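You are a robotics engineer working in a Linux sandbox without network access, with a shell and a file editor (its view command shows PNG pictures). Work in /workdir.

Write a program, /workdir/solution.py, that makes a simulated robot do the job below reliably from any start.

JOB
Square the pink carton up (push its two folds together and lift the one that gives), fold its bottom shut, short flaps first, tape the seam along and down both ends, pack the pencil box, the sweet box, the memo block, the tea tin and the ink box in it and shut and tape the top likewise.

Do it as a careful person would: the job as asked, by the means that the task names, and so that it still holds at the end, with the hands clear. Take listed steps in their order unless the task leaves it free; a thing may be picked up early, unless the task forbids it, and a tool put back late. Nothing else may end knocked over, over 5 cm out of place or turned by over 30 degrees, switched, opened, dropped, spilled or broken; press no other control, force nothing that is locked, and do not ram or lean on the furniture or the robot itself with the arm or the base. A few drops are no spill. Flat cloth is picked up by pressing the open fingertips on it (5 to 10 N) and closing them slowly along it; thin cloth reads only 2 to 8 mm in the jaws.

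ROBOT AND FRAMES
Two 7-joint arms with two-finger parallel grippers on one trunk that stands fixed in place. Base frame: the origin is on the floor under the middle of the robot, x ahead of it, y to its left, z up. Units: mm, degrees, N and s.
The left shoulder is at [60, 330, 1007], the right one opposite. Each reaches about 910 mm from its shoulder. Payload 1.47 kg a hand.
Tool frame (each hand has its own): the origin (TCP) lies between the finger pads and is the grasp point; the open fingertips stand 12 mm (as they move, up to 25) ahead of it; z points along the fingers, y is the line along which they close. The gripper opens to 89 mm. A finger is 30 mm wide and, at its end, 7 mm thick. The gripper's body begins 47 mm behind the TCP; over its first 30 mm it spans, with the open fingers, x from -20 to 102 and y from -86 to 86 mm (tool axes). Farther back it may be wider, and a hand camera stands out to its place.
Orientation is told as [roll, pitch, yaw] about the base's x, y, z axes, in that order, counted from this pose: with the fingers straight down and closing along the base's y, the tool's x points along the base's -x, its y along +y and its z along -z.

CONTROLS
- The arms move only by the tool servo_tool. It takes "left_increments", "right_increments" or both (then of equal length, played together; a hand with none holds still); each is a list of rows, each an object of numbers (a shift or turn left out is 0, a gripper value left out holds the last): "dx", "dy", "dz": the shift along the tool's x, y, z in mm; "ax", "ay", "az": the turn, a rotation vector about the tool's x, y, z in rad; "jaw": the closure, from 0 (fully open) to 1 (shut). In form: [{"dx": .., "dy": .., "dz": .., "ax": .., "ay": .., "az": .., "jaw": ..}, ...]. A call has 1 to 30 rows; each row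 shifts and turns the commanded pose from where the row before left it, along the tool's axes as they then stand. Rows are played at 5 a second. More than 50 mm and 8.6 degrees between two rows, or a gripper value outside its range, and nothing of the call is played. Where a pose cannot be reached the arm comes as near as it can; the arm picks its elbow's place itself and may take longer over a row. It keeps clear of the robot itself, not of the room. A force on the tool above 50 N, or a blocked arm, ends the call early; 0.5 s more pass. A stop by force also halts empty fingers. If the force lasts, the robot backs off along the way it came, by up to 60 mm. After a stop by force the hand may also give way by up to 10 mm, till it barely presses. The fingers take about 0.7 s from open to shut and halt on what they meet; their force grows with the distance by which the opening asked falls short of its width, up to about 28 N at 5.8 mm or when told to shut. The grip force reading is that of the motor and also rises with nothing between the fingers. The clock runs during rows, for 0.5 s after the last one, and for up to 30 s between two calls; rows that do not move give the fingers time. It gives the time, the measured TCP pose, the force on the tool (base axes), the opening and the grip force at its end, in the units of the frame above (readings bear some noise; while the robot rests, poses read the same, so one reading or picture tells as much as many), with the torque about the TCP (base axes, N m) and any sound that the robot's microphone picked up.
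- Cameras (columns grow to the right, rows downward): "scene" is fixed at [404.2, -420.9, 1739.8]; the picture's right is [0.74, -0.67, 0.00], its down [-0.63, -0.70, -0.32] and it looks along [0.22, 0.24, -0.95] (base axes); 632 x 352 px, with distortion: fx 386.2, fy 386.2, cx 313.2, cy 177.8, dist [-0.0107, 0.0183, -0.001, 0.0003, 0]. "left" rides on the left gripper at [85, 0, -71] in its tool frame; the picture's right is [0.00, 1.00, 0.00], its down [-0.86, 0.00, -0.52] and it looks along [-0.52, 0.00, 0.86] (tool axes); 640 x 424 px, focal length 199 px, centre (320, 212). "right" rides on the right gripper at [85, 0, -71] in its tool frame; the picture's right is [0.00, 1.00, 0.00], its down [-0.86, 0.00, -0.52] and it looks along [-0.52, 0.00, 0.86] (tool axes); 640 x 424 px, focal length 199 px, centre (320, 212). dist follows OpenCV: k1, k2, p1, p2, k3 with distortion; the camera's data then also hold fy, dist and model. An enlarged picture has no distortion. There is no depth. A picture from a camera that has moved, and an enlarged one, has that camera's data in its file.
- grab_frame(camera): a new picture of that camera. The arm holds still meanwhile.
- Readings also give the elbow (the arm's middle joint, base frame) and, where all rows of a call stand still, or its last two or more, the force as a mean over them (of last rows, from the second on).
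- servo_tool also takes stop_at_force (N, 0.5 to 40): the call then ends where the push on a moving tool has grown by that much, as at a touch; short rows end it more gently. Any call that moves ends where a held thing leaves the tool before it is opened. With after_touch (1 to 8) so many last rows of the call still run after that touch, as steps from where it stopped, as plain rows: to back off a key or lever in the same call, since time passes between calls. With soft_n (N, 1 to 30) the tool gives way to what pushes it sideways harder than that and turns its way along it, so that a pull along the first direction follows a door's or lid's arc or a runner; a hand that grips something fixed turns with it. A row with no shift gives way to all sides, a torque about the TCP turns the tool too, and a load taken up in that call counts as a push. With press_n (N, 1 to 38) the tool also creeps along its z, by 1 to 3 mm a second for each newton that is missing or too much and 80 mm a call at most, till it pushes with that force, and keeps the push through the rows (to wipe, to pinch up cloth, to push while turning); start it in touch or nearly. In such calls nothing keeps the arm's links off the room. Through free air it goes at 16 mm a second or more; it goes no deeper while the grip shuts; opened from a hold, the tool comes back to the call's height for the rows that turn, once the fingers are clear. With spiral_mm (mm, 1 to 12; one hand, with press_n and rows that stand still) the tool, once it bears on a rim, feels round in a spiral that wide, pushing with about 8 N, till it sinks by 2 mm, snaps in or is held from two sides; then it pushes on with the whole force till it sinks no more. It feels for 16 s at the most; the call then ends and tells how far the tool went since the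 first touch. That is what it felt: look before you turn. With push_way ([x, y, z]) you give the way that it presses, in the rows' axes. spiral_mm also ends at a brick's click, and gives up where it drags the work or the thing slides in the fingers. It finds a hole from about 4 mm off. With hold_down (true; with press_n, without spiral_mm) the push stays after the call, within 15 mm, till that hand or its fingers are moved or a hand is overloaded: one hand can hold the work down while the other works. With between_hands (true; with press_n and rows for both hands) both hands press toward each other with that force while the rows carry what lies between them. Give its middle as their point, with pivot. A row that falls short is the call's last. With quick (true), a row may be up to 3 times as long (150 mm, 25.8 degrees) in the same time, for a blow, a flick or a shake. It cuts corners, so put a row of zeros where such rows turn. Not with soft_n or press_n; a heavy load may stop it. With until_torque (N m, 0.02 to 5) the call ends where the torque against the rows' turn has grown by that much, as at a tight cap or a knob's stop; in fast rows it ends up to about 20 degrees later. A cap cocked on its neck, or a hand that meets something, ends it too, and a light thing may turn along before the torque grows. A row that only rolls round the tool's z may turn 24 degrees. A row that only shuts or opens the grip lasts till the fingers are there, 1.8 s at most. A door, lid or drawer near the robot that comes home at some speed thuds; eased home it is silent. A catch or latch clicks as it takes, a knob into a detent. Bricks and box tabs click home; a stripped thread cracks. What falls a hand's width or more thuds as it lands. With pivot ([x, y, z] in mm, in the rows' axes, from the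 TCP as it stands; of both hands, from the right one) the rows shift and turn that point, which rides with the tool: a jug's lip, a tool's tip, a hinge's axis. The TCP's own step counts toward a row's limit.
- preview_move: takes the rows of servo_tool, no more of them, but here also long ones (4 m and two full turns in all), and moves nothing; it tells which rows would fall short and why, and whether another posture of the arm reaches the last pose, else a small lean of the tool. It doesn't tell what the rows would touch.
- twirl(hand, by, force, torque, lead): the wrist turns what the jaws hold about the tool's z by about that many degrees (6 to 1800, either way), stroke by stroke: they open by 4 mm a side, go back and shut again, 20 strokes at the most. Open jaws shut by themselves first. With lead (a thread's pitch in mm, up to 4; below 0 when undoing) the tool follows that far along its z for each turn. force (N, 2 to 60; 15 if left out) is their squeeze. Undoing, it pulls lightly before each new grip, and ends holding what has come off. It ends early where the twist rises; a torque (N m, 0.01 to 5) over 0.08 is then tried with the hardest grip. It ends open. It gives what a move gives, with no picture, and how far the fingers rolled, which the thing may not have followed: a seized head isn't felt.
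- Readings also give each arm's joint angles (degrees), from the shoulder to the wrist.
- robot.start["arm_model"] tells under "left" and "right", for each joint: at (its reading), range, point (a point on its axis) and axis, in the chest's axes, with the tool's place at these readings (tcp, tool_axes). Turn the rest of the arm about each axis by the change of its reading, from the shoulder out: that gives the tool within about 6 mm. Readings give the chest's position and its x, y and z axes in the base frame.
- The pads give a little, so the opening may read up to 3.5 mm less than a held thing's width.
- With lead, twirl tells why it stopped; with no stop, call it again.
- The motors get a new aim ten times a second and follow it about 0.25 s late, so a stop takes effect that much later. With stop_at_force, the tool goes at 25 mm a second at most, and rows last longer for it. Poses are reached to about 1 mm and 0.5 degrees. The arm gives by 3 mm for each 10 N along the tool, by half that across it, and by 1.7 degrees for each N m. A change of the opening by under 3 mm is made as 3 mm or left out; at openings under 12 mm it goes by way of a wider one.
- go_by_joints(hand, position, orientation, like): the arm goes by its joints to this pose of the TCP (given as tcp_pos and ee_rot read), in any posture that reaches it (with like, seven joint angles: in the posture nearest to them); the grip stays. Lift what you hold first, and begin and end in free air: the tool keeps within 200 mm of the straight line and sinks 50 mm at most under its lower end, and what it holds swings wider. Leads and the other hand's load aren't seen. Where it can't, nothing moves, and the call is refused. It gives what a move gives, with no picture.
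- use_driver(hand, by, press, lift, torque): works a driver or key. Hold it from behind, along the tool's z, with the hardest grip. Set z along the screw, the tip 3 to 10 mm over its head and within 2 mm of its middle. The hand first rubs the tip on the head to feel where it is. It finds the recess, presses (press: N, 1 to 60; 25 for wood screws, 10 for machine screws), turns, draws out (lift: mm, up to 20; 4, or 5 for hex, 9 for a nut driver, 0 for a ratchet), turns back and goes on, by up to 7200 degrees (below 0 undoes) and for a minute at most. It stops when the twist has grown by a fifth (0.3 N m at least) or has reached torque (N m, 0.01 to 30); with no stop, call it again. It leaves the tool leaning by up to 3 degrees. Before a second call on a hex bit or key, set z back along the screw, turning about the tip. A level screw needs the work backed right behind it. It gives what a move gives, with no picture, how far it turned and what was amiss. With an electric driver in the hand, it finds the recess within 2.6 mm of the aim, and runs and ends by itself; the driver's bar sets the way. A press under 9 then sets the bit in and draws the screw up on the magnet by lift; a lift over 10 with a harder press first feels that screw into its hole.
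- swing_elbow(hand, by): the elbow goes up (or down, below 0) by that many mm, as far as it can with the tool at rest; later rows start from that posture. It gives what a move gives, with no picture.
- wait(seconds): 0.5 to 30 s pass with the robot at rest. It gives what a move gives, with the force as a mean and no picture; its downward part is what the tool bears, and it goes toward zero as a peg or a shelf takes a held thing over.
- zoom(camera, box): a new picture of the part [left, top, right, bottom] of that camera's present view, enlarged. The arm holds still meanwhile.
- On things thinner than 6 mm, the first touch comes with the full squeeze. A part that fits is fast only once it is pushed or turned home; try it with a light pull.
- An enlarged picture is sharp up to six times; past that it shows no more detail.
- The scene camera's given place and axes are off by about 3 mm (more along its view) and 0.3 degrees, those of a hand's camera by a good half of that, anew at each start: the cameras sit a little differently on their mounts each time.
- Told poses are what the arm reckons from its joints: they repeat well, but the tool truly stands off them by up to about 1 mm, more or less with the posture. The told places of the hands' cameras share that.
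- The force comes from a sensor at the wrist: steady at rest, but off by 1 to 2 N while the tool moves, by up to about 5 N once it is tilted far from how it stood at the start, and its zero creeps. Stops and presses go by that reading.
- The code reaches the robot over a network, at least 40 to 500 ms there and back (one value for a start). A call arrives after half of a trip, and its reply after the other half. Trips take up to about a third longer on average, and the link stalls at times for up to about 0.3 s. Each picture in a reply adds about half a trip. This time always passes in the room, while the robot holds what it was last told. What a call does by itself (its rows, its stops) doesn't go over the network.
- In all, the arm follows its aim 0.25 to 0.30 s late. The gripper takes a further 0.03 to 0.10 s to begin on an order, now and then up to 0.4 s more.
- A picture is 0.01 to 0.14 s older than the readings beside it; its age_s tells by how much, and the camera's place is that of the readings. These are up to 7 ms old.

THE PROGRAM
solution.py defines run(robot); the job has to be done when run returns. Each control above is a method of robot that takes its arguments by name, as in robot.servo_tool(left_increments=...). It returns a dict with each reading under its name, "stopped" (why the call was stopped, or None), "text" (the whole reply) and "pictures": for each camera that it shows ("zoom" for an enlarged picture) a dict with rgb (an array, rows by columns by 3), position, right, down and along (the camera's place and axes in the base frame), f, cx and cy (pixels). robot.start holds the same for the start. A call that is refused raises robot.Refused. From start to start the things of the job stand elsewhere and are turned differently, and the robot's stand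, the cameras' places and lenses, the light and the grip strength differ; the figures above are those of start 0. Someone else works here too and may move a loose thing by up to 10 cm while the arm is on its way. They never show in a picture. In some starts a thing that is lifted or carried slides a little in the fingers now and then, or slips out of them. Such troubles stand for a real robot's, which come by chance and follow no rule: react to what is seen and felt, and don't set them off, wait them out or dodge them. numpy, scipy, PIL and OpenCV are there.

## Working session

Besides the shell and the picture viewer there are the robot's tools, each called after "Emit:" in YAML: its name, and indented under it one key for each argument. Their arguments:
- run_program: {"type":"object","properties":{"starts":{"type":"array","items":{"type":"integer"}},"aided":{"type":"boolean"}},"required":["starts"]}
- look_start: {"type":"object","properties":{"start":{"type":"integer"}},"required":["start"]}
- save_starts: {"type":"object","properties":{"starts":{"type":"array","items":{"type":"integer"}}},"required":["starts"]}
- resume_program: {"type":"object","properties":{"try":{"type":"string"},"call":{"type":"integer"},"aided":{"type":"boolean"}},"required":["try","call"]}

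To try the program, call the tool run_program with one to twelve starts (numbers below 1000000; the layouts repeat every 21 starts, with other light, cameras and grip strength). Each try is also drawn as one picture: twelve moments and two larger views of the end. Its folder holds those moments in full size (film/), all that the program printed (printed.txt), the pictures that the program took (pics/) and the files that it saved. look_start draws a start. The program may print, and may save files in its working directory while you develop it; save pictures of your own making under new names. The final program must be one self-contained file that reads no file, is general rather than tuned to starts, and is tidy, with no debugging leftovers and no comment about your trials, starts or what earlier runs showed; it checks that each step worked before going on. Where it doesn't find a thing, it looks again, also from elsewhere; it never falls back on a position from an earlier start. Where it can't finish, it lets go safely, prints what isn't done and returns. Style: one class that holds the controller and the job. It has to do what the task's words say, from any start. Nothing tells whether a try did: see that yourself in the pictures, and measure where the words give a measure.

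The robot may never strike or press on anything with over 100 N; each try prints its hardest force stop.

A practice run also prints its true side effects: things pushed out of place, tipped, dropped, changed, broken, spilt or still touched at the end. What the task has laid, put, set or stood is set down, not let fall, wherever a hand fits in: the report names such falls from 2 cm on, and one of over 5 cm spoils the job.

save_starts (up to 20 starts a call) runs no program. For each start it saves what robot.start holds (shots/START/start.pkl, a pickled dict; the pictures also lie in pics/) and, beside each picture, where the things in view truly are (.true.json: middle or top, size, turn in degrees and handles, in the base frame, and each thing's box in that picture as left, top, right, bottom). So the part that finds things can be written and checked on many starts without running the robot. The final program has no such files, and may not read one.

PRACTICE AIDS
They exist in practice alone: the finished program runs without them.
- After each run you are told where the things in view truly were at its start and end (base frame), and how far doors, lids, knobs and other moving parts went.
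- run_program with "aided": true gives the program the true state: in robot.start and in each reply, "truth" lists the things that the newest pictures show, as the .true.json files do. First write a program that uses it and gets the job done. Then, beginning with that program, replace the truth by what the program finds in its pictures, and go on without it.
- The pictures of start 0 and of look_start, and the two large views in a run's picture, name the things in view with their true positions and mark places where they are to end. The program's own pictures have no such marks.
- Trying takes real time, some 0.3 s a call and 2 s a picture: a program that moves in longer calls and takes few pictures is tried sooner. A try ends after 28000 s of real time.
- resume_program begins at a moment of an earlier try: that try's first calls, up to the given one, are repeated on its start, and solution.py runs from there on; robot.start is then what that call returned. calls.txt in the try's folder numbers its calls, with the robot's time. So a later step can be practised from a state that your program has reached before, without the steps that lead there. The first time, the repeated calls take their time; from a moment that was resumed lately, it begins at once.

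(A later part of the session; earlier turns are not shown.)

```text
truly, parts that move: pink carton back bottom flap turns from 90 (shut) to 0 (open) degrees: 0 at the start, 0 to 90.3 on the way, 90 at the end; pink carton front bottom flap turns from 90 (shut) to 0 (open) degrees: 0 at the start, 0 to 90.3 on the way, 90 at the end; pink carton left bottom flap turns from 90 (shut) to 0 (open) degrees: 0 at the start, 0 to 166.8 on the way, 89.7 at the end; pink carton back wall turns from 90 (shut) to 0 (open) degrees: 178 at the start, 45 to 178 on the way, 89.5 at the end; pink carton left wall turns from 90 (shut) to 0 (open) degrees: 2 at the start, 2 to 135 on the way, 90.5 at the end; pink carton left top flap turns from 90 (shut) to 0 (open) degrees: 0 at the start, 0 to 143.5 on the way, 90 at the end; pink carton front top flap turns from 90 (shut) to 0 (open) degrees: 0 at the start, -76.3 to 90.3 on the way, 90.3 at the end; pink carton back top flap turns from 90 (shut) to 0 (open) degrees: 0 at the start, -76.5 to 90.3 on the way, 90.3 at the end
Attempt 1 to pack the tea tin failed: the tea tin was missed
Attempt 1 to tape the top failed: the right hand cannot reach its aim

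start 52: the program ran to its end; ended at 1366 s after 647 calls; force stops 0; side effects: none; picture: runs/067_start52/film.png
truly, at the start (base frame, mm): pencil box middle [593.0, 47.0, 751.0], turned -17.0 degrees; pink carton inside top [597.0, -153.0, 818.0], turned -71.0 degrees; sweet box middle [875.0, 203.0, 753.0], turned -69.0 degrees; memo block middle [630.0, 274.0, 755.0], turned 1.0 degrees; tea tin middle [746.0, 57.0, 759.0], turned -67.0 degrees; ink box middle [731.0, 189.0, 760.0], turned -140.0 degrees; pink carton left bottom flap middle [549.0, -137.0, 748.0], turned to 0.0 degrees (shut 90.0, open 0.0); pink carton front bottom flap middle [555.0, -167.0, 742.0], turned to 0.0 degrees (shut 90.0, open 0.0); pink carton back bottom flap middle [603.0, -309.0, 751.0], turned to 0.0 degrees (shut 90.0, open 0.0); pink carton left wall middle [630.0, -110.0, 748.0], turned to 2.0 degrees (shut 90.0, open 0.0); pink carton back wall middle [687.0, -281.0, 751.0], turned to 178.0 degrees (shut 90.0, open 0.0); tea strainer middle [700.0, 933.0, 765.0], turned -90.0 degrees; pink carton left top flap middle [710.0, -83.0, 748.0], turned to 0.0 degrees (shut 90.0, open 0.0)
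truly, at the end (base frame, mm): pink carton middle [609.0, -122.0, 792.0], turned 164.0 degrees; pink carton back top flap middle [642.0, -11.0, 843.0], turned to 90.3 degrees (shut 90.0, open 0.0); pink carton front top flap middle [619.0, -86.0, 843.0], turned to 90.2 degrees (shut 90.0, open 0.0); pink carton right top flap middle [564.0, -30.0, 839.0], turned to 90.0 degrees (shut 90.0, open 0.0); pink carton back wall middle [652.0, 25.0, 792.0], turned to 89.5 degrees (shut 90.0, open 0.0); pink carton left top flap middle [697.0, -67.0, 839.0], turned to 90.0 degrees (shut 90.0, open 0.0); pink carton right wall middle [528.0, -20.0, 792.0], turned to 90.5 degrees (shut 90.0, open 0.0); pink carton left wall middle [733.0, -77.0, 792.0], turned to 90.5 degrees (shut 90.0, open 0.0)
truly, parts that move: pink carton left bottom flap turns from 90 (shut) to 0 (open) degrees: 0 at the start, 0 to 150.7 on the way, 89.7 at the end; pink carton front bottom flap turns from 90 (shut) to 0 (open) degrees: 0 at the start, 0 to 90.3 on the way, 90 at the end; pink carton back bottom flap turns from 90 (shut) to 0 (open) degrees: 0 at the start, 0 to 90.3 on the way, 90 at the end; pink carton left wall turns from 90 (shut) to 0 (open) degrees: 2 at the start, 2 to 135 on the way, 90.5 at the end; pink carton back wall turns from 90 (shut) to 0 (open) degrees: 178 at the start, 45 to 178 on the way, 89.5 at the end; pink carton left top flap turns from 90 (shut) to 0 (open) degrees: 0 at the start, 0 to 143.5 on the way, 90 at the end; pink carton front top flap turns from 90 (shut) to 0 (open) degrees: 0 at the start, -73.4 to 90.3 on the way, 90.2 at the end; pink carton back top flap turns from 90 (shut) to 0 (open) degrees: 0 at the start, -77.2 to 90.3 on the way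, 90.3 at the end
Attempt 1 to move the goods aside failed: the pencil box was missed
Attempt 1 to tape the bottom failed: the tape gun has slid

start 113: the program ran to its end; ended at 1390 s after 710 calls; force stops 0; side effects: none; picture: runs/067_start113/film.png
truly, at the start (base frame, mm): pink carton middle [629.0, -256.0, 742.0], turned -63.0 degrees; pencil box middle [807.0, 88.0, 751.0], turned 47.0 degrees; pink carton inside top [589.0, -276.0, 818.0], turned -63.0 degrees; sweet box middle [626.0, 5.0, 753.0], turned -142.0 degrees; memo block middle [532.0, -21.0, 755.0], turned -100.0 degrees; tea tin middle [729.0, -36.0, 759.0], turned -106.0 degrees; ink box middle [641.0, 149.0, 760.0], turned 107.0 degrees; pink carton left bottom flap middle [539.0, -268.0, 748.0], turned to 0.0 degrees (shut 90.0, open 0.0); pink carton front bottom flap middle [549.0, -296.0, 742.0], turned to 0.0 degrees (shut 90.0, open 0.0); tea strainer middle [700.0, 833.0, 765.0], turned -90.0 degrees; pink carton left wall middle [615.0, -229.0, 748.0], turned to 2.0 degrees (shut 90.0, open 0.0); pink carton back bottom flap middle [617.0, -430.0, 751.0], turned to 0.0 degrees (shut 90.0, open 0.0)
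truly, at the end (base frame, mm): pink carton middle [612.0, -123.0, 792.0], turned 165.0 degrees; pink carton back top flap middle [644.0, -12.0, 843.0], turned to 90.3 degrees (shut 90.0, open 0.0); pink carton front top flap middle [621.0, -86.0, 843.0], turned to 90.2 degrees (shut 90.0, open 0.0); pink carton right top flap middle [566.0, -32.0, 839.0], turned to 90.0 degrees (shut 90.0, open 0.0); pink carton back wall middle [654.0, 25.0, 792.0], turned to 88.9 degrees (shut 90.0, open 0.0); pink carton left top flap middle [699.0, -66.0, 839.0], turned to 90.0 degrees (shut 90.0, open 0.0); pink carton right wall middle [529.0, -22.0, 792.0], turned to 91.1 degrees (shut 90.0, open 0.0); pink carton left wall middle [736.0, -76.0, 792.0], turned to 91.1 degrees (shut 90.0, open 0.0)
truly, parts that move: pink carton left bottom flap turns from 90 (shut) to 0 (open) degrees: 0 at the start, 0 to 156.1 on the way, 89.7 at the end; pink carton front bottom flap turns from 90 (shut) to 0 (open) degrees: 0 at the start, 0 to 90.4 on the way, 90 at the end; pink carton left wall turns from 90 (shut) to 0 (open) degrees: 2 at the start, 2 to 135 on the way, 91.1 at the end; pink carton back bottom flap turns from 90 (shut) to 0 (open) degrees: 0 at the start, 0 to 90.5 on the way, 90 at the end; pink carton back wall turns from 90 (shut) to 0 (open) degrees: 178 at the start, 45 to 178 on the way, 88.9 at the end; pink carton left top flap turns from 90 (shut) to 0 (open) degrees: 0 at the start, 0 to 143.4 on the way, 90 at the end; pink carton front top flap turns from 90 (shut) to 0 (open) degrees: 0 at the start, -70.6 to 90.3 on the way, 90.2 at the end; pink carton back top flap turns from 90 (shut) to 0 (open) degrees: 0 at the start, -72.6 to 90.3 on the way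, 90.3 at the end
Attempt 1 to move the goods aside failed: the tea tin was missed
Attempt 1 to tape the top failed: the tape gun is caught
```

```bash
cd /workdir; grep -E "^  >|!!|  at|lower|pick" runs/067_start93/log.txt | cut -c1-215 | head -42
```

```text
  > v006_find_flat_s [629, -200] -75 e[2, -4]0.3
  > v008_look_down_l edge 396.0 pen[850, 58]145 e[2, 0]-2 swe[639, 162]43 e[1, -1]1 mem[808, -53]71 e[0, -2]1 tea[554, 28]86 e[0, -4]0 ink[630, 25]104 e[0, 0]-1
28 t46 pick:1163 L L[0, 0, 0] R[0, 0, 0] w89/89
  > v009_sight_good_l tea[555, 31]106 e[1, -1]0 
30 t48 pick:1172 L L[0, 0, 1] R[0, 0, 0] w74/89
31 t50 pick:1173 L L[0, 0, 0] R[0, 0, 0] w74/89
32 t52 pick:1174 L L[0, 0, 0] R[0, 0, 0] w53/89
34 t60 lower:1179 L L[0, 0, 0] R[0, 0, 0] w53/89 STOP row 13 (left hand): 
37 t64 pick:1163 L L[0, 0, 0] R[0, 0, 0] w89/89
  > v010_sight_good_l swe[638, 162]42 e[0, -1]0 
39 t67 pick:1172 L L[0, 0, 1] R[0, 0, 0] w62/89
40 t70 pick:1173 L L[0, 0, 1] R[0, 0, 0] w62/89
41 t71 pick:1174 L L[0, 0, 1] R[0, 0, 0] w41/89
43 t78 lower:1179 L L[0, 0, 0] R[0, 0, 0] w41/89 STOP row 13 (left hand): 
46 t84 pick:1163 L L[0, 0, 0] R[0, 0, 0] w89/89
  > v011_sight_good_l ink[630, 25]15 e[0, 0]0 
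48 t86 pick:1172 L L[0, -1, 1] R[0, 0, 0] w62/89
49 t89 pick:1173 L L[0, 0, 0] R[0, 0, 0] w62/89
50 t91 pick:1174 L L[0, 0, 0] R[0, 0, 0] w41/89
52 t97 lower:1179 L L[0, 0, 0] R[0, 0, 0] w41/89 STOP row 4 (left hand): 
  at clear_table:1286 park:1269 stand_at:1253
  > 12fail front[627, -196, 742] yaw-75 tilt0 in[584, -207, 818] tube2 B[l0 r-0 f0 b0] T[l0 r-0 f0 b0] 
  !! Attempt 1 to move the goods aside failed: something is in the way
65 t116 lower:1179 L L[0, 0, 0] R[0, 0, 0] w41/89 STOP row 5 (left hand): 
  !! Attempt 2 to move the goods aside failed: something is in the way
74 t132 lower:1179 L L[0, 0, 0] R[0, 0, 0] w41/89 STOP row 5 (left hand): 
  !! Attempt 3 to move the goods aside failed: something is in the way
83 t146 lower:1179 L L[0, 0, 0] R[0, 0, 0] w41/89 STOP row 5 (left hand): 
  !! Attempt 4 to move the goods aside failed: something is in the way
92 t162 lower:1179 L L[0, 0, 0] R[0, 0, 0] w41/89 STOP row 5 (left hand): 
  !! Attempt 5 to move the goods aside failed: something is in the way
101 t178 lower:1179 L L[0, 0, 0] R[0, 0, 0] w41/89 STOP row 5 (left hand): 
  !! Attempt 6 to move the goods aside failed: something is in the way
110 t195 lower:1179 L L[0, 0, 1] R[0, 0, 0] w41/89 STOP row 5 (left hand): 
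  !! Attempt 7 to move the goods aside failed: something is in the way
119 t213 lower:1179 L L[0, 0, 0] R[0, 0, 0] w41/89 STOP row 6 (left hand): 
  !! Not done: move the goods aside; open the carton; square the carton up; stand it bottom up; fold the bottom's short flaps; fold the bottom's long flaps; tape the bottom; tip it on one end; stand it upright; bend
  > 13end front[627, -196, 742] yaw-75 tilt0 in[584, -207, 818] tube2 B[l0 r-0 f0 b0] T[l0 r-0 f0 b0] 
```

```bash
cd /workdir; sed -n '/STAGE 11/,$p' runs/067_start106/log.txt | grep -E "^  >|!!|  at|lower|in:|STAGE|push_aside" | cut -c1-170 | head -60
```

```text
== STAGE 11 pack the pencil box after call 301 centre [599, -35] yaw -2
  > v068_sight_good_l pen[728, 352]0 e[0, -1]0 
311 t663 lower:1179 L L[0, 0, 0] R[0, 0, 0] w39/89
312 t664 lower:1179 L L[1, 0, 0] R[0, 0, 0] w39/89 STOP row 4 (left hand): 
== STAGE 12 push the pencil box aside after call 314 centre [599, -35] yaw -2
316 t676 close_in:1296 R L[1, 0, -1] R[0, 0, 0] w47/50
319 t680 push_aside:1872 L L[1, 0, 0] R[0, 0, 0] w0/4
320 t682 push_aside:1874 L L[1, 0, 0] R[1, 0, 0] w0/4
321 t687 push_aside:1875 L L[1, 0, 0] R[0, 0, 0] w0/4
322 t689 push_aside:1876 L L[0, 0, -1] R[0, 0, 0] w0/4
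323 t690 push_aside:1877 L L[1, 0, 0] R[0, 0, 0] w0/4
324 t692 push_aside:1879 L L[1, 0, 0] R[0, 0, 0] w0/4
  > v073_look_at_box_r [600, -35] -2 [0, -44, 0, -42] e[2, 0]-1.0 B[l90 r90 f90 b90] T[l0 r0 f-42 b-44]  q0.93
    in: pen[-6, -42, 18]1
== STAGE 13 pack the sweet box after call 330 centre [600, -35] yaw -2
  > v074_sight_good_l swe[549, 350]0 e[0, -2]0 
340 t724 lower:1179 L L[1, 0, 0] R[0, 0, 0] w41/89
341 t725 lower:1179 L L[0, 0, 0] R[0, 0, 0] w41/89 STOP row 2 (left hand): 
== STAGE 14 push the sweet box aside after call 343 centre [600, -35] yaw -2
345 t737 close_in:1296 R L[1, 1, 0] R[0, 0, 0] w49/50
348 t741 push_aside:1872 L L[1, 1, 0] R[0, 0, 0] w0/4
349 t742 push_aside:1874 L L[0, 0, 0] R[0, 0, 0] w0/4
350 t748 push_aside:1875 L L[0, 0, 0] R[0, 0, 0] w0/4
351 t750 push_aside:1876 L L[1, 0, 0] R[0, 0, 0] w0/4
352 t751 push_aside:1877 L L[1, 0, 0] R[0, 0, 0] w0/4
353 t754 push_aside:1879 L L[1, 0, 0] R[0, 0, 0] w0/4
  > v079_look_at_box_r [601, -34] -2 [0, -44, 0, -43] e[2, 0]-0.2 B[l90 r90 f90 b90] T[l0 r0 f-42 b-44]  q0.93
    in: pen[-7, -42, 18]1 swe[-76, 28, 20]-89
== STAGE 15 pack the memo block after call 359 centre [601, -34] yaw -2
  > v080_sight_good_l mem[627, 352]0 e[0, -1]0 
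369 t790 lower:1179 L L[0, 0, -1] R[0, 0, 0] w52/89
370 t792 lower:1179 L L[1, 0, 0] R[0, 0, 0] w52/89 STOP row 4 (left hand): 
== STAGE 16 push the memo block aside after call 372 centre [601, -34] yaw -2
374 t804 close_in:1296 R L[1, 0, 0] R[0, 0, 0] w59/50
377 t808 push_aside:1872 L L[1, 0, 0] R[0, 0, 0] w0/4
378 t809 push_aside:1874 L L[1, 0, 0] R[0, 0, 0] w0/4
379 t814 push_aside:1875 L L[1, 0, 0] R[0, 0, 0] w0/4
380 t818 push_aside:1876 L L[0, 0, 0] R[0, 0, 0] w0/4
381 t819 push_aside:1877 L L[1, 0, 0] R[0, 0, 0] w0/4
382 t822 push_aside:1879 L L[1, 0, 0] R[0, 0, 0] w0/4
  > v085_look_at_box_r [601, -34] -3 [0, -46, 0, -43] e[2, 0]-0.5 B[l90 r90 f90 b90] T[l0 r0 f-42 b-44]  q0.93
    in: pen[-7, -43, 18]2 swe[-76, 29, 20]-88 mem[74, 42, 22]-88
== STAGE 17 pack the tea tin after call 391 centre [601, -34] yaw -3
  > v086_sight_good_l tea[714, 267]180 e[0, -1]0 
403 t870 lower:1179 L L[1, 0, -1] R[0, 0, 0] w53/89
404 t872 lower:1179 L L[1, 0, 0] R[0, 0, 0] w53/89 STOP row 4 (left hand): 
== STAGE 18 pack the ink box after call 406 centre [601, -34] yaw -3
  > v088_sight_good_l ink[561, 268]180 e[1, 1]0 
418 t905 lower:1179 L L[1, 0, 1] R[0, 0, 0] w41/89 STOP row 24 (left hand): 
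  at pack:1852
  > 90fail front[596, -111, 792] yaw178 tilt90 in[599, -34, 748] tube91 B[l90 r90 f90 b90] T[l0 r0 f-42 b-44] 
  !! Attempt 1 to pack the ink box failed: something is in the way
431 t927 lower:1179 L L[1, 0, 0] R[0, 0, 0] w41/89 STOP row 9 (left hand): 
  !! Attempt 2 to pack the ink box failed: something is in the way
440 t942 lower:1179 L L[1, 0, 0] R[0, 0, 0] w41/89 STOP row 9 (left hand): 
  !! Attempt 3 to pack the ink box failed: something is in the way
449 t957 lower:1179 L L[1, 0, 0] R[0, 0, 0] w41/89 STOP row 9 (left hand): 
  !! Attempt 4 to pack the ink box failed: something is in the way
458 t972 lower:1179 L L[1, 0, 1] R[0, 0, 0] w41/89 STOP row 9 (left hand): 
  !! Attempt 5 to pack the ink box failed: something is in the way
```

```bash
cd /workdir; ls; ls -d runs/067* 2>/dev/null | head; cat dev/sum.sh; cat dev/mont.py; wc -l src/*.py
```

```text
__pycache__
dev
g0.png
g1.png
m.png
m1.png
m12.png
m13.png
m16.png
m2.png
m3.png
pics
runs
shots
solution.py
src
start0
runs/067_start106
runs/067_start113
runs/067_start115
runs/067_start116
runs/067_start117
runs/067_start119
runs/067_start52
runs/067_start64
runs/067_start88
runs/067_start91
#!/bin/bash
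# sum.sh RUN: per start, mishaps and the end state
for d in /workdir/runs/$1_start*; do echo "$(basename $d) $(grep -E '^[0-9]+ t[0-9]+' $d/log.txt | tail -1 | cut -d' ' -f1,2) $(grep -cE 'heard: thud' $d/log.txt) thuds"
grep -E '!!|Traceback|Error' $d/log.txt | sed 's/  !! Attempt /   /' | cut -c1-130; grep -E '    in:' $d/log.txt | tail -1 | sed 's/, /,/g'; done
import sys,cv2,numpy as np,glob,os
# mont.py rundir cols name...
d=sorted(glob.glob('/workdir/runs/*'))[-1] if sys.argv[1]=='last' else glob.glob('/workdir/runs/'+sys.argv[1]+'*')[0]
cols=int(sys.argv[2]);names=sys.argv[3:]
fs=[]
for n in names:
    fs+=sorted(glob.glob(f'{d}/{n}.png'))
ims=[]
for f in fs:
    im=cv2.imread(f);h,w=im.shape[:2];k=min(640/w,424/h);im=cv2.resize(im,(int(w*k),int(h*k)),interpolation=cv2.INTER_AREA)
    cv2.putText(im,os.path.basename(f)[:-4],(5,18),0,.6,(0,0,0),3);cv2.putText(im,os.path.basename(f)[:-4],(5,18),0,.6,(0,255,255),1);ims.append(im)
if not ims: cv2.imwrite("/workdir/m.png",np.zeros((8,8,3),np.uint8));sys.exit()
H=max(i.shape[0] for i in ims)
ims=[cv2.copyMakeBorder(i,0,H-i.shape[0],0,640-i.shape[1],0) for i in ims]
while len(ims)%cols: ims.append(np.zeros_like(ims[0]))
g=np.vstack([np.hstack(ims[i:i+cols]) for i in range(0,len(ims),cols)])
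k=min(1,float(os.environ.get('W',1500))/g.shape[1]);g=cv2.resize(g,None,fx=k,fy=k,interpolation=cv2.INTER_AREA)
cv2.imwrite('/workdir/m.png',g);print(d,len(fs))
   234 src/ctl.py
   208 src/head.py
   887 src/job.py
   644 src/see.py
     2 src/tail.py
  1975 total
```

```bash
cd /workdir; grep -n "def " src/job.py src/ctl.py
```

```text
src/job.py:3:    def grasp_pose(self, name, centre, grasp):
src/job.py:10:    def pick_path(self, name, grasp):
src/job.py:18:    def grasp_ways(self, name, yaw):
src/job.py:23:    def gap(self, points, but):
src/job.py:36:    def room_for(self, name, centre, yaw, fingers=True):
src/job.py:44:    def finger_room(self, name, way):
src/job.py:49:    def clear_of_carton(self, path, splay=50):
src/job.py:57:    def choose_grasp(self, name, after, tilts, offset=0.0, height=None):
src/job.py:73:    def pick(self, name, grasp, after):
src/job.py:91:    def lower(self, pose):
src/job.py:98:    def let_go(self, hand, opening):
src/job.py:102:    def drag(self, hand, start, goal, opening):
src/job.py:113:    def free_shifts(self, name, toward):
src/job.py:118:        def is_open(shift):
src/job.py:124:        def cost(shift):
src/job.py:131:    def slide_good(self, name, toward):
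src/job.py:148:    def parking_spot(self, name):
src/job.py:152:    def free_spots(self, name, spots):
src/job.py:155:    def spots_at_hand(self, name):
src/job.py:160:    def stand_at(self, spot):
src/job.py:172:    def park(self, name, spots):
src/job.py:177:            def after(grasp):
src/job.py:187:    def clear_table(self):
src/job.py:204:    def confirm_carton(self):
src/job.py:208:    def close_in(self, **ways):
src/job.py:214:    def bring_flat_carton(self):
src/job.py:216:        def fingers(point, yaw):
src/job.py:228:    def fold_pose(self, angle, squeeze, lift, across=0.0):
src/job.py:235:    def push_folds(self, height):
src/job.py:239:        def left(squeeze, lift, lean=2):
src/job.py:269:    def open_tube(self):
src/job.py:276:    def square_up(self):
src/job.py:282:        def pin(back, lift):
src/job.py:285:        def wall(angle):
src/job.py:290:        def fold(angle, squeeze=0, lift=-14):
src/job.py:311:    def roll_over(self, start, goal, ways, half, rolls, swing):
src/job.py:316:        def pose(hand, share, gap, height):
src/job.py:342:    def stand_bottom_up(self):
src/job.py:349:    def tip_on_end(self):
src/job.py:355:    def stand_upright(self):
src/job.py:365:    def sides(self):
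src/job.py:369:    def stands_at(self, spot, yaw):
src/job.py:372:    def flap_pose(self, hand, half, hinge, angle, lean, gap=0.0, radius=52.0, face=1):
src/job.py:381:    def pinch_pose(self, level, centre, yaw):
src/job.py:388:    def take_flap(self, pose, after=()):
src/job.py:395:    def leave_flap(self):
src/job.py:400:    def swing_to(self, spot, yaw, level):
src/job.py:414:    def fold_short_flaps(self, level, splay):
src/job.py:416:        def pose(hand, angle, gap=0, radius=52):
src/job.py:431:    def fold_long_flaps(self, level, splay):
src/job.py:433:        def pose(hand, angle, gap=0, radius=50):
src/job.py:449:    def splay_long_flaps(self):
src/job.py:451:        def pose(hand, angle, gap=0, radius=55):
src/job.py:467:    def gun_grip(frame, origin, grip):
src/job.py:471:    def gun_axes(self, lean):
src/job.py:477:    def roller_at(self, point, lean):
src/job.py:482:    def lying_grip(self, middle, yaw):
src/job.py:485:    def gun_swing(self, middle, yaw):
src/job.py:492:    def slide_gun(self, hub):
src/job.py:502:    def lead_gun(self, path, width=22):
src/job.py:512:    def lay_gun_down(self, middle, yaw):
src/job.py:524:    def drag_gun(self, middle, yaw, side, goal, goal_yaw):
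src/job.py:536:    def turn_gun_over(self, middle, yaw):
src/job.py:542:    def find_handy_gun(self):
src/job.py:544:        def lies_at(goal, goal_yaw):
src/job.py:562:    def take_gun(self, after):
src/job.py:589:    def check_grip(self):
src/job.py:596:    def return_gun(self):
src/job.py:607:    def seam(self, level, k, height, across=0.0):
src/job.py:612:    def seam_corners(self, level):
src/job.py:618:    def tilt_offset(self, point):
src/job.py:627:    def roller_force(self, lean):
src/job.py:635:    def press_roller(self, point, lean, normal, push, learn=True):
src/job.py:646:    def meet_surface(self, point, lean, normal, push, tolerance=1.3):
src/job.py:652:    def run_tape(self, level):
src/job.py:657:        def gun(k, height, lean, across=0.0):
src/job.py:660:        def hold(height, opening=62):
src/job.py:664:        def anchor(height, across=58):
src/job.py:712:    def tape(self, level):
src/job.py:730:    def in_carton(self, u, v, height=0.0):
src/job.py:733:    def pack(self, name):
src/job.py:741:        def after(grasp):
src/job.py:771:    def push_aside(self, name):
src/job.py:778:        def finger(forward, lift):
src/job.py:799:    def steps_of_job(self):
src/job.py:800:        def shut(end, level, splay):
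src/job.py:805:        def stow(name):
src/job.py:822:    def back_off(self, hand):
src/job.py:839:    def empty_hands(self):
src/job.py:853:    def persist(self, name, step):
src/job.py:868:    def give_up(self):
src/job.py:879:    def work(self):
src/ctl.py:4:    def __init__(self, robot):
src/ctl.py:27:    def pose(self, hand):
src/ctl.py:31:    def force(self, hand):
src/ctl.py:34:    def opening(self, hand):
src/ctl.py:37:    def shoulder(self, hand):
src/ctl.py:41:    def require(condition, trouble):
src/ctl.py:47:    def forward(self, hand, joints):
src/ctl.py:63:    def inverse(self, hand, pose, joints, rounds=25):
src/ctl.py:85:    def ease(self, hand, joints, path):
src/ctl.py:103:    def best_posture(self, hand, path, wide=True):
src/ctl.py:122:    def move(self, left=None, right=None, step=35.0, turn=7.0, touch=None, slack=25.0):
src/ctl.py:153:    def play(self, poses, touch, slack):
src/ctl.py:178:    def settle(self, hand):
src/ctl.py:182:    def jaws(self, hand, opening):
src/ctl.py:187:    def lost(self, hand):
src/ctl.py:190:    def wait(self, seconds):
src/ctl.py:193:    def jump(self, hand, pose, joints):
src/ctl.py:199:    def rest_pose(self, hand, axes=None):
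src/ctl.py:204:    def prepare(self, hand, path, plain=False):
src/ctl.py:220:    def rise(self, hand):
src/ctl.py:228:    def go_to_rest(self, hands=SIDE):
```

```bash
cd /workdir; sed -n 1,203p src/job.py; sed -n 726,887p src/job.py
```

```text
    # ------------------------------------------------------- handling the goods

    def grasp_pose(self, name, centre, grasp):
        """The left hand's pose with its fingers on the sides of a good that stands at `centre`."""
        way, tilt, offset, height = grasp
        point = (centre + way * (offset + 0.12 * tilt)
                 + Z * (max(4.0, height - 0.2 * abs(tilt)) + 16 * abs(sin(tilt))))
        return tip_at(point, leaning(way, tilt, way), opening=self.size[name][1])

    def pick_path(self, name, grasp):
        """From a look straight down on a good, by way of its grasp, to the lift."""
        centre = self.goods[name][0]
        position, axes = pose = self.grasp_pose(name, centre, grasp)
        beyond = (position + axes @ HAND_CAMERA - centre) @ grasp.way - 15
        return [(position + 120 * Z - beyond * grasp.way, axes), raised(pose, 50), pose,
                raised(pose, 50)]

    def grasp_ways(self, name, yaw):
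        length, width, _ = self.size[name]
        period = 180 if length != width else 30 if name == "tea tin" else 90
        return [heading(yaw + turn) for turn in range(0, 360, period)]

    def gap(self, points, but):
        """The least distance from points on the table to the other goods and the carton."""
        things = [(*self.goods[name], self.size[name][:2]) for name in self.goods
                  if name != but and name not in self.packed]
        if self.is_flat():
            things.append((self.centre + heading(self.yaw) * (LEFT_FOLD + RIGHT_FOLD) / 2,
                           self.yaw, (RIGHT_FOLD - LEFT_FOLD, 2 * (LONG_HINGE + FLAP))))
        else:
            things.append((self.centre, self.yaw, (2 * HALF_LONG, 2 * HALF_WIDE)))
        beyond = np.concatenate([np.abs((points - centre) @ turned(Z, yaw))[:, :2] - vec(*size) / 2
                                 for centre, yaw, size in things])
        return (np.linalg.norm(np.maximum(beyond, 0), axis=1) + np.minimum(beyond.max(axis=1), 0)).min()

    def room_for(self, name, centre, yaw, fingers=True):
        """The gap round a good at this place, and round the fingers that grip it there."""
        length, width, _ = self.size[name]
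        points = [(x * length / 2, y * width / 2, 0) for x in np.linspace(-1, 1, 7) for y in (-1, 0, 1)]
        if fingers:
            points += [(x, y * (width / 2 + 20), 0) for x in (-16, 0, 16) for y in (-1, 1)]
        return self.gap(centre + np.array(points) @ turned(Z, yaw).T, name)

    def finger_room(self, name, way):
        reach = self.size[name][1] / 2 + 20
        points = [way * x + np.cross(Z, way) * y for x in (-16, 0, 16) for y in (-reach, reach)]
        return self.gap(self.goods[name][0] + np.array(points), name)

    def clear_of_carton(self, path, splay=50):
        """Whether the hand keeps off the carton, whose flaps stand out so far, at these poses."""
        if self.is_flat():
            return True
        points = np.concatenate([position + HAND @ axes.T for position, axes in path])
        u, v, z = np.abs((points - self.centre) @ turned(Z, self.yaw)).T
        return not ((u < HALF_LONG + 8) & (v < np.clip(z - 18, 85, 85 + splay)) & (z < 180)).any()

    def choose_grasp(self, name, after, tilts, offset=0.0, height=None):
        """The left hand's easiest grasp of a good, given the poses `after` it; or None."""
        height = self.size[name][2] - 26 if height is None else height
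        for tilt in tilts:
            options = []
            for way in self.grasp_ways(name, self.goods[name][1]):
                grasp, room = Grasp(way, tilt, offset, height), self.finger_room(name, way)
                path = self.pick_path(name, grasp)
                if room > 1 and self.clear_of_carton(path):
                    ease = self.best_posture("left", path + after(grasp), wide=False)[0]
                    options.append((ease - 2 * max(0, 10 - room), grasp))
            ease, grasp = max(options, key=lambda option: option[0], default=(-np.inf, None))
            if ease > 20:
                return grasp
        return None

    def pick(self, name, grasp, after):
        """Look at a good from close by and, if it lies as expected, grip it."""
        expected, size, path = self.goods[name][0], self.size[name], self.pick_path(name, grasp)
        self.prepare("left", path + after(grasp), plain=True)
        self.move(left=path[0] + (OPEN,), step=45)
        self.settle("left")
        self.require(self.sight_good(name) or self.attempt > 2, f"the {name} is not seen")
        centre, yaw = self.goods[name]
        ways = self.grasp_ways(name, yaw)
        way = grasp.way if len(ways) > 4 else max(ways, key=lambda other: other @ grasp.way)
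        self.require(np.linalg.norm(centre - expected) < 25 and way @ grasp.way > cos(15)
                     and size == self.size[name], f"the {name} lies otherwise than thought")
        pose = self.grasp_pose(name, centre, grasp._replace(way=way))
        self.move(left=[raised(pose, 65) + (size[1] + 20,), raised(pose, 42)])
        self.require(not self.move(left=pose, step=5, touch=5), "the fingers met something")
        self.require(abs(self.jaws("left", 0) - size[1]) < 6, f"the {name} was missed")
        self.load["left"], self.grasp = name, grasp

    def lower(self, pose):
        """Lower the left hand's load to a pose; gives how far over that it met something."""
        touched = self.move(left=raised(pose, -10), step=4, touch=3)
        self.require(not self.lost("left"), "a held thing slipped out")
        self.require(touched, "a good found nothing to stand on")
        return self.pose("left")[0][2] - pose[0][2]

    def let_go(self, hand, opening):
        self.load[hand] = None
        self.jaws(hand, opening)

    def drag(self, hand, start, goal, opening):
        """Press the fingertips on a flat thing and slide it over the table, if it is felt there."""
        self.prepare(hand, [raised(start, 100), start, goal, raised(goal, 100)])
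        self.move(**{hand: [raised(start, 100) + (opening,), raised(start, 24)]}, step=45)
        self.settle(hand)
        if self.move(**{hand: raised(start, -10)}, step=3, touch=3):
            depth = self.pose(hand)[0][2] - start[0][2] - 2.5
            self.move(**{hand: [raised(start, depth), raised(goal, depth)]}, step=14, turn=3)
        self.move(**{hand: [raised(self.aim[hand], 15), raised(self.aim[hand], 100)]}, step=25)
        self.settle(hand)

    def free_shifts(self, name, toward):
        """The shifts that are open to a good; first those into free room and toward a point."""
        centre, yaw = self.goods[name]
        least = min(6, self.room_for(name, centre, yaw, False) - 1)

        def is_open(shift):
            x, y, _ = centre + shift
            return x > 530 and y < self.table_edge - 40 and all(
                self.room_for(name, centre + share * shift, yaw, False) > least
                for share in np.linspace(0.1, 1, 7))

        def cost(shift):
            end = centre + shift
            return np.linalg.norm(end - toward) + 200 * (self.room_for(name, end, yaw) < 6)

        shifts = [far * heading(angle) for angle in range(0, 360, 15) for far in (120, 60, 30)]
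        return sorted(filter(is_open, shifts), key=cost)

    def slide_good(self, name, toward):
        """Slide a good that cannot be gripped where it lies."""
        centre, yaw = self.goods[name]
        length, width, height = self.size[name]
        frame, shifts = turned(Z, yaw), self.free_shifts(name, toward)[:2]
        for rim, turn, shift, tilt, hand in product((width / 2, 6), (0, -50), shifts, (20, 42, 58), SIDE):
            limit = vec(length / 2 - rim, width / 2 - rim, 0)
            point = centre + frame @ np.clip((self.shoulder(hand) - centre) @ frame, -limit, limit)
            outward = heading(bearing(point - self.shoulder(hand)) + turn * SIDE[hand])
            start = tip_at(point + height * Z, leaning(outward, tilt, outward), -16)
            goal = start[0] + shift, start[1]
            path = [raised(start, 100), start, goal]
            if (self.clear_of_carton(path)
                    and self.best_posture(hand, path, wide=False)[0] > (10 if rim > 6 else -100)):
                return self.drag(hand, start, goal, 22 if rim > 6 else 0)
        raise RuntimeError(f"the {name} is out of reach")

    def parking_spot(self, name):
        x, inset = PARKING[name][int(self.table_edge < 305)]
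        return vec(x, self.table_edge - inset, TABLE)

    def free_spots(self, name, spots):
        return [spot for spot in spots if self.room_for(name, spot, 0) > 5]

    def spots_at_hand(self, name):
        """Spots beside the carton at which the left hand can grip a good from straight above."""
        spots = [vec(x, self.table_edge - inset, TABLE) for inset in (45, 130) for x in (640, 560, 710)]
        return [spot for spot in [self.parking_spot(name)] + spots if spot[0] < 760 and spot[1] > 170]

    def stand_at(self, spot):
        """Stand the good in the left hand on a spot, lengthwise along the table's left edge."""
        name, (position, axes) = self.load["left"], self.aim["left"]
        pose = self.grasp_pose(name, spot, self.grasp._replace(way=X))
        height = max(position[2] - pose[0][2], 60)
        self.move(left=[(vec(*position[:2], pose[0][2] + height), axes), raised(pose, height),
                        raised(pose, 44)], step=25)
        self.require(self.lower(pose) < 15, "something is in the way")
        self.let_go("left", self.size[name][1] + 20)
        self.goods[name] = spot, 0.0
        self.move(left=raised(pose, 100))

    def park(self, name, spots):
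        """Move a good to the first of some spots that is free and in reach, else slide it."""
        spots = [spot for spot in self.free_spots(name, spots)
                 if np.linalg.norm(spot - self.goods[name][0]) > 16]
        for spot in spots if self.attempt % 3 < 2 or self.is_flat() else []:
            def after(grasp):
                pose = self.grasp_pose(name, spot, grasp._replace(way=X))
                return [raised(pose, 60), pose]

            if grasp := self.choose_grasp(name, after, (0, 15, 28, 42, -20)):
                self.pick(name, grasp, after)
                return self.stand_at(spot)
        self.slide_good(name, spots[0] if spots and not self.is_flat() else vec(620, 190, TABLE))
        self.survey_goods()

    def clear_table(self):
        """Move the goods out of the way of the carton and the hands."""
        self.find_flat()
        self.survey_goods()
        tries = dict.fromkeys(GOODS, 0)
        by_the_way = [vec(x, y, TABLE) for y in (110, 40, 180) for x in (680, 580)]
        while waiting := [name for name in GOODS
                          if np.linalg.norm(self.goods[name][0] - self.parking_spot(name)) > 16]:
            name = min(waiting, key=lambda name: (
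                np.linalg.norm(self.goods[name][0] - self.shoulder("left")) + 100 * tries[name]
                + 400 * (self.room_for(name, self.parking_spot(name), 0) <= 5)))
            tries[name] += 1
            self.require(tries[name] < 7, f"the {name} could not be moved aside")
            self.park(name, [self.parking_spot(name)] + by_the_way)

    # ---------------------------------------------------------------- squaring

        self.require(self.is_taped(level), "the tape does not lie as it should")

    # ----------------------------------------------------------------- packing

    def in_carton(self, u, v, height=0.0):
        return self.centre + turned(Z, self.yaw) @ vec(u, v, height)

    def pack(self, name):
        """Put a good in its place; if that is taken time and again, on what lies in the middle."""
        place, hand_place, side, _ = PACKING[name]
        self.swing_to(PACKING_SPOT, 0.0, ON_BOTTOM)
        self.go_to_rest(["right"])
        way = self.in_carton(*side) - self.centre
        offset = np.subtract(hand_place, place[:2]) @ side

        def after(grasp):
            pose = self.grasp_pose(name, self.in_carton(*place), grasp._replace(way=way))
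            over = raised(pose, 178 - place[2])
            return [(over[0] + (200 - hand_place[1]) * heading(self.yaw + 90), over[1]), over, pose]

        if self.attempt:
            self.survey_goods()
        for _ in range(4):
            if name in self.packed:
                return
            height = max(self.size[name][2] - 26, 20 * abs(side[1]) - place[2])
            if grasp := self.choose_grasp(name, after, (0,), offset, height):
                break
            self.park(name, self.spots_at_hand(name))
        self.require(grasp, f"the {name} cannot be gripped from above")
        self.pick(name, grasp, after)
        beside, over, pose = after(grasp)
        self.move(left=[raised(self.aim["left"], 60), beside, over], step=30)
        self.confirm_carton()
        self.move(left=raised(pose, 130 - place[2]), step=16)
        early, room = self.lower(pose), 12
        if early > room and self.attempt > 1:
            pose = pose[0] - place[0] * heading(self.yaw), pose[1]
            self.move(left=[raised(self.aim["left"], 60), raised(pose, 130 - place[2])], step=16)
            early, room = self.lower(pose), 97 - place[2] - self.size[name][2]
        self.require(early <= room, "something is in the way")
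        self.let_go("left", self.size[name][1] + 7)
        self.packed.append(name)
        self.move(left=[raised(self.aim["left"], 80), over, beside], step=20)

    def push_aside(self, name):
        """Slide a packed good along the floor with the shut fingers, while the carton is held."""
        place, hand_place, side, push = PACKING[name]
        way, camera = (unit(self.in_carton(*step) - self.centre) for step in (push, side))
        face = self.in_carton(*hand_place, place[2] + 11) - way * self.size[name][1] / 2
        end = np.linalg.norm(push) - 12

        def finger(forward, lift):
            # Across the carton, the hand has to lean away from the walls.
            lean = np.interp(forward, (-25, 0, end), (-23, 0, 10)) if push[1] else 0
            return tip_at(face + forward * way + lift * Z, leaning(way, lean, camera), opening=0)

        self.take_flap(self.pinch_pose(ON_BOTTOM, self.in_carton(-1.2 * push[0], 0), self.yaw))
        over = finger(0, 165)
        self.prepare("left", [over, finger(-18, 0), finger(end, 0)])
        self.move(left=over + (0,))
        for back in (18, 25):
            self.move(left=finger(-back, 85), step=15)
            if not self.move(left=finger(-back, 0), step=4, touch=3):
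                self.move(left=[finger(0, 0), finger(end, 0)], step=6, touch=8)
                self.move(left=(self.aim["left"][0] - 6 * way, self.aim["left"][1]))
                break
        self.move(left=[raised(self.aim["left"], 80), over], step=20)
        self.leave_flap()
        self.look_again()

    # ----------------------------------------------------------------- the job

    def steps_of_job(self):
        def shut(end, level, splay):
            return [(f"fold the {end}'s short flaps", partial(self.fold_short_flaps, level, splay)),
                    (f"fold the {end}'s long flaps", partial(self.fold_long_flaps, level, splay)),
                    (f"tape the {end}", partial(self.tape, level))]

        def stow(name):
            steps = [(f"pack the {name}", partial(self.pack, name)),
                     (f"push the {name} aside", partial(self.push_aside, name))]
            return steps if PACKING[name][3] else steps[:1]

        return [("check the cameras", self.calibrate),
                ("move the goods aside", self.clear_table),
                ("open the carton", self.open_tube),
                ("square the carton up", self.square_up),
                ("stand it bottom up", self.stand_bottom_up),
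                *shut("bottom", ON_FLAPS, 0),
                ("tip it on one end", self.tip_on_end),
                ("stand it upright", self.stand_upright),
                ("bend the long top flaps out", self.splay_long_flaps),
                *[step for name in GOODS for step in stow(name)],
                *shut("top", ON_BOTTOM, SPLAY)]

    def back_off(self, hand):
        """Lift a hand clear from wherever it is, and draw it to its own side of the table."""
        position, axes = self.pose(hand)
        if self.lost(hand) and self.load[hand] in GOODS:
            self.goods[self.load[hand]] = vec(*position[:2], TABLE), bearing(axes[:, 0])
        if self.load[hand] is None or self.lost(hand):
            position = position + 45 * (Z if self.force(hand)[2] > 3 else -axes[:, 2])
            self.let_go(hand, self.opening(hand) + 12)
        elif self.load[hand] == "tape gun":
            frame = axes @ leaning(X, self.grip[2], X).T
            roller = position + frame @ (ROLLER - self.grip[0] * X)
            position = position + 15 * unit((roller - self.centre) * (1, 1, 0))
        height = max(position[2] + 60, TABLE + 280)
        for point in (position, vec(*position[:2], height), vec(570, 255 * SIDE[hand] - 75, height)):
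            with suppress(RuntimeError):
                self.move(**{hand: (point, axes)}, step=20, slack=80)

    def empty_hands(self):
        """Get clear, stand a held good on a free spot, and put the tape gun back."""
        for hand in SIDE:
            self.back_off(hand)
        if name := self.load["left"]:
            spots = [self.goods[name][0]] + self.spots_at_hand(name)
            free = self.free_spots(name, spots) or spots
            self.stand_at(free[self.attempt // 2 % len(free)])
        if self.load["right"]:
            self.return_gun()
        elif self.gun_home and self.attempt < ATTEMPTS - 2:
            self.find_handy_gun()
        self.go_to_rest()

    def persist(self, name, step):
        """Run a step, which checks its own result, and begin it anew after a mishap."""
        for attempt in range(ATTEMPTS):
            self.attempt = attempt
            try:
                if attempt:
                    self.empty_hands()
                    if self.look_again:
                        self.look_again()
                step()
                return True
            except self.troubles as trouble:
                print(f"Attempt {attempt + 1} to {name} failed: {trouble}")
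        return False

    def give_up(self):
        """Leave nothing in the hands; what cannot be put back is set down where it is held."""
        with suppress(*self.troubles):
            self.empty_hands()
        for hand in SIDE:
            if self.load[hand]:
                position, axes = self.pose(hand)
                with suppress(*self.troubles):
                    self.move(**{hand: (vec(*position[:2], TABLE), axes)}, step=10, touch=4)
                    self.let_go(hand, OPEN)

    def work(self):
        todo = self.steps_of_job()
        while todo and self.persist(*todo[0]):
            todo.pop(0)
        if todo:
            self.give_up()
            print("Not done:", "; ".join(name for name, _ in todo))
        with suppress(*self.troubles):
            self.go_to_rest()
```

```bash
cd /workdir; ls runs/067_start93/*fail* | head -20; python3 dev/mont.py 067_start93 3 '*12fail*' ; cp m.png m1.png; python3 dev/mont.py 067_start106 3 '*90fail*'; python3 -c "
import cv2,numpy as np
a=cv2.imread('m1.png');b=cv2.imread('m.png');cv2.imwrite('m.png',np.vstack([a,b]))"
```

```text
runs/067_start93/12fail.pkl
runs/067_start93/12fail_l.png
runs/067_start93/12fail_r.png
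runs/067_start93/12fail_z.png
/workdir/runs/067_start93 3
/workdir/runs/067_start106 3
```

View /workdir/m.png

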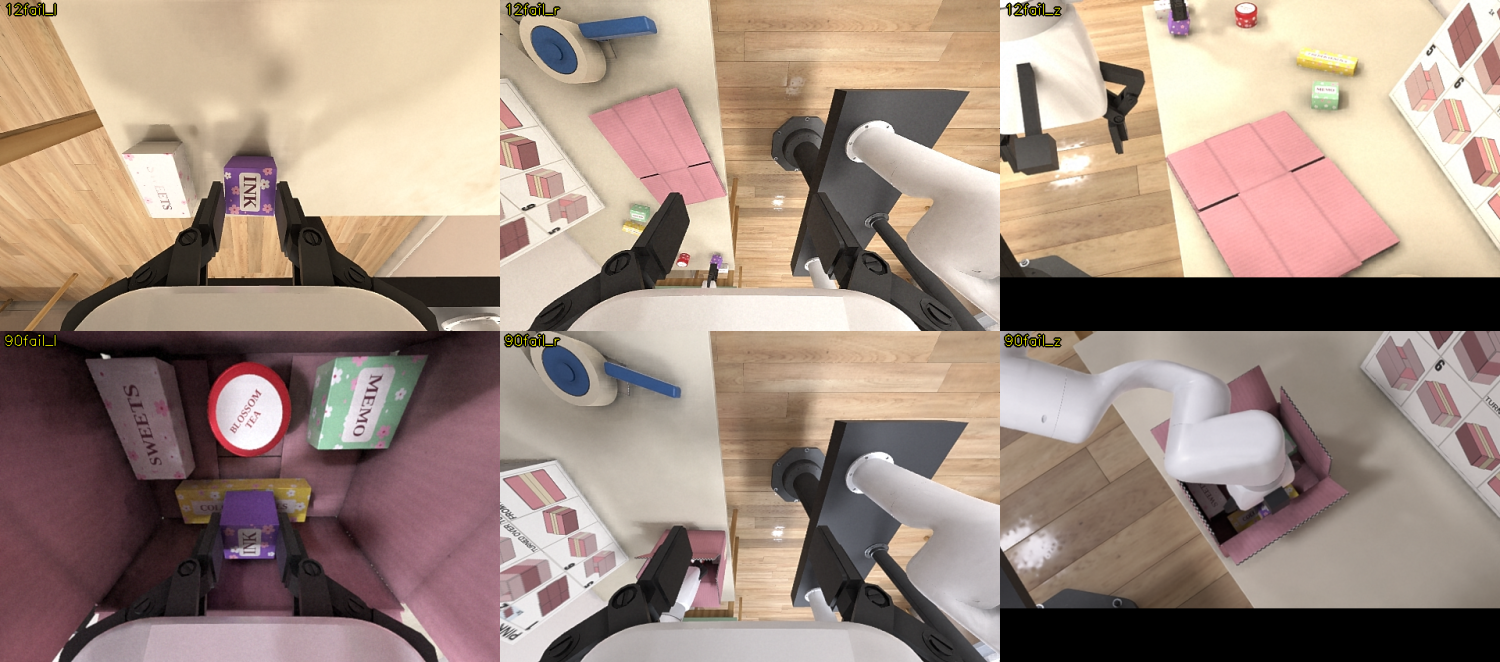

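```bash
cd /workdir; cat dev/l.sh; dev/l.sh 067_start93 42 70 | cut -c1-200; echo; dev/l.sh 067_start106 408 432 | cut -c1-200
```

```text
#!/bin/bash
# l.sh [run|last] [from-pattern]: compact log
d=$( [ -z "$1" -o "$1" = last ] && ls -d /workdir/runs/* | tail -1 || ls -d /workdir/runs/$1* | head -1 )
sed -n "/${2:-.}/,/${3:-@@@}/p" $d/log.txt | sed 's/ L\[-\?[01], -\?[01], -\?[01]\]//; s/ R\[-\?[01], -\?[01], -\?[01]\]//; s/, /,/g; s/the held thing left the tool.*/held/' | grep -vE '^[0-9]+ t[0-9]+ [a-z_]+:[0-9]+ [LRlrw]+ w[0-9]+/[0-9]+$' | grep -v '^ *[~^]*$' | { [ -n "$P" ] && cat || grep -vE '^     k|press_roller:'; } | cut -c1-${W:-150}
  > v010_sight_good_l swe[638,162]42 e[0,-1]0 
43 t78 lower:1179 L w41/89 STOP row 13 (left hand): 
  > v011_sight_good_l ink[630,25]15 e[0,0]0 
52 t97 lower:1179 L w41/89 STOP row 4 (left hand): 
  at clear_table:1286 park:1269 stand_at:1253
  > 12fail front[627,-196,742] yaw-75 tilt0 in[584,-207,818] tube2 B[l0 r-0 f0 b0] T[l0 r-0 f0 b0] 
  !! Attempt 1 to move the goods aside failed: something is in the way
65 t116 lower:1179 L w41/89 STOP row 5 (left hand): 
  !! Attempt 2 to move the goods aside failed: something is in the way
  > 13end front[627,-196,742] yaw-75 tilt0 in[584,-207,818] tube2 B[l0 r-0 f0 b0] T[l0 r-0 f0 b0] 
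== END

  > v088_sight_good_l ink[561,268]180 e[1,1]0 
418 t905 lower:1179 L w41/89 STOP row 24 (left hand): 
  at pack:1852
  > 90fail front[596,-111,792] yaw178 tilt90 in[599,-34,748] tube91 B[l90 r90 f90 b90] T[l0 r0 f-42 b-44] 
  !! Attempt 1 to pack the ink box failed: something is in the way
423 t907 back_off:1923 L L[2,-1,2] w41/89
431 t927 lower:1179 L w41/89 STOP row 9 (left hand): 
  !! Attempt 2 to pack the ink box failed: something is in the way
```

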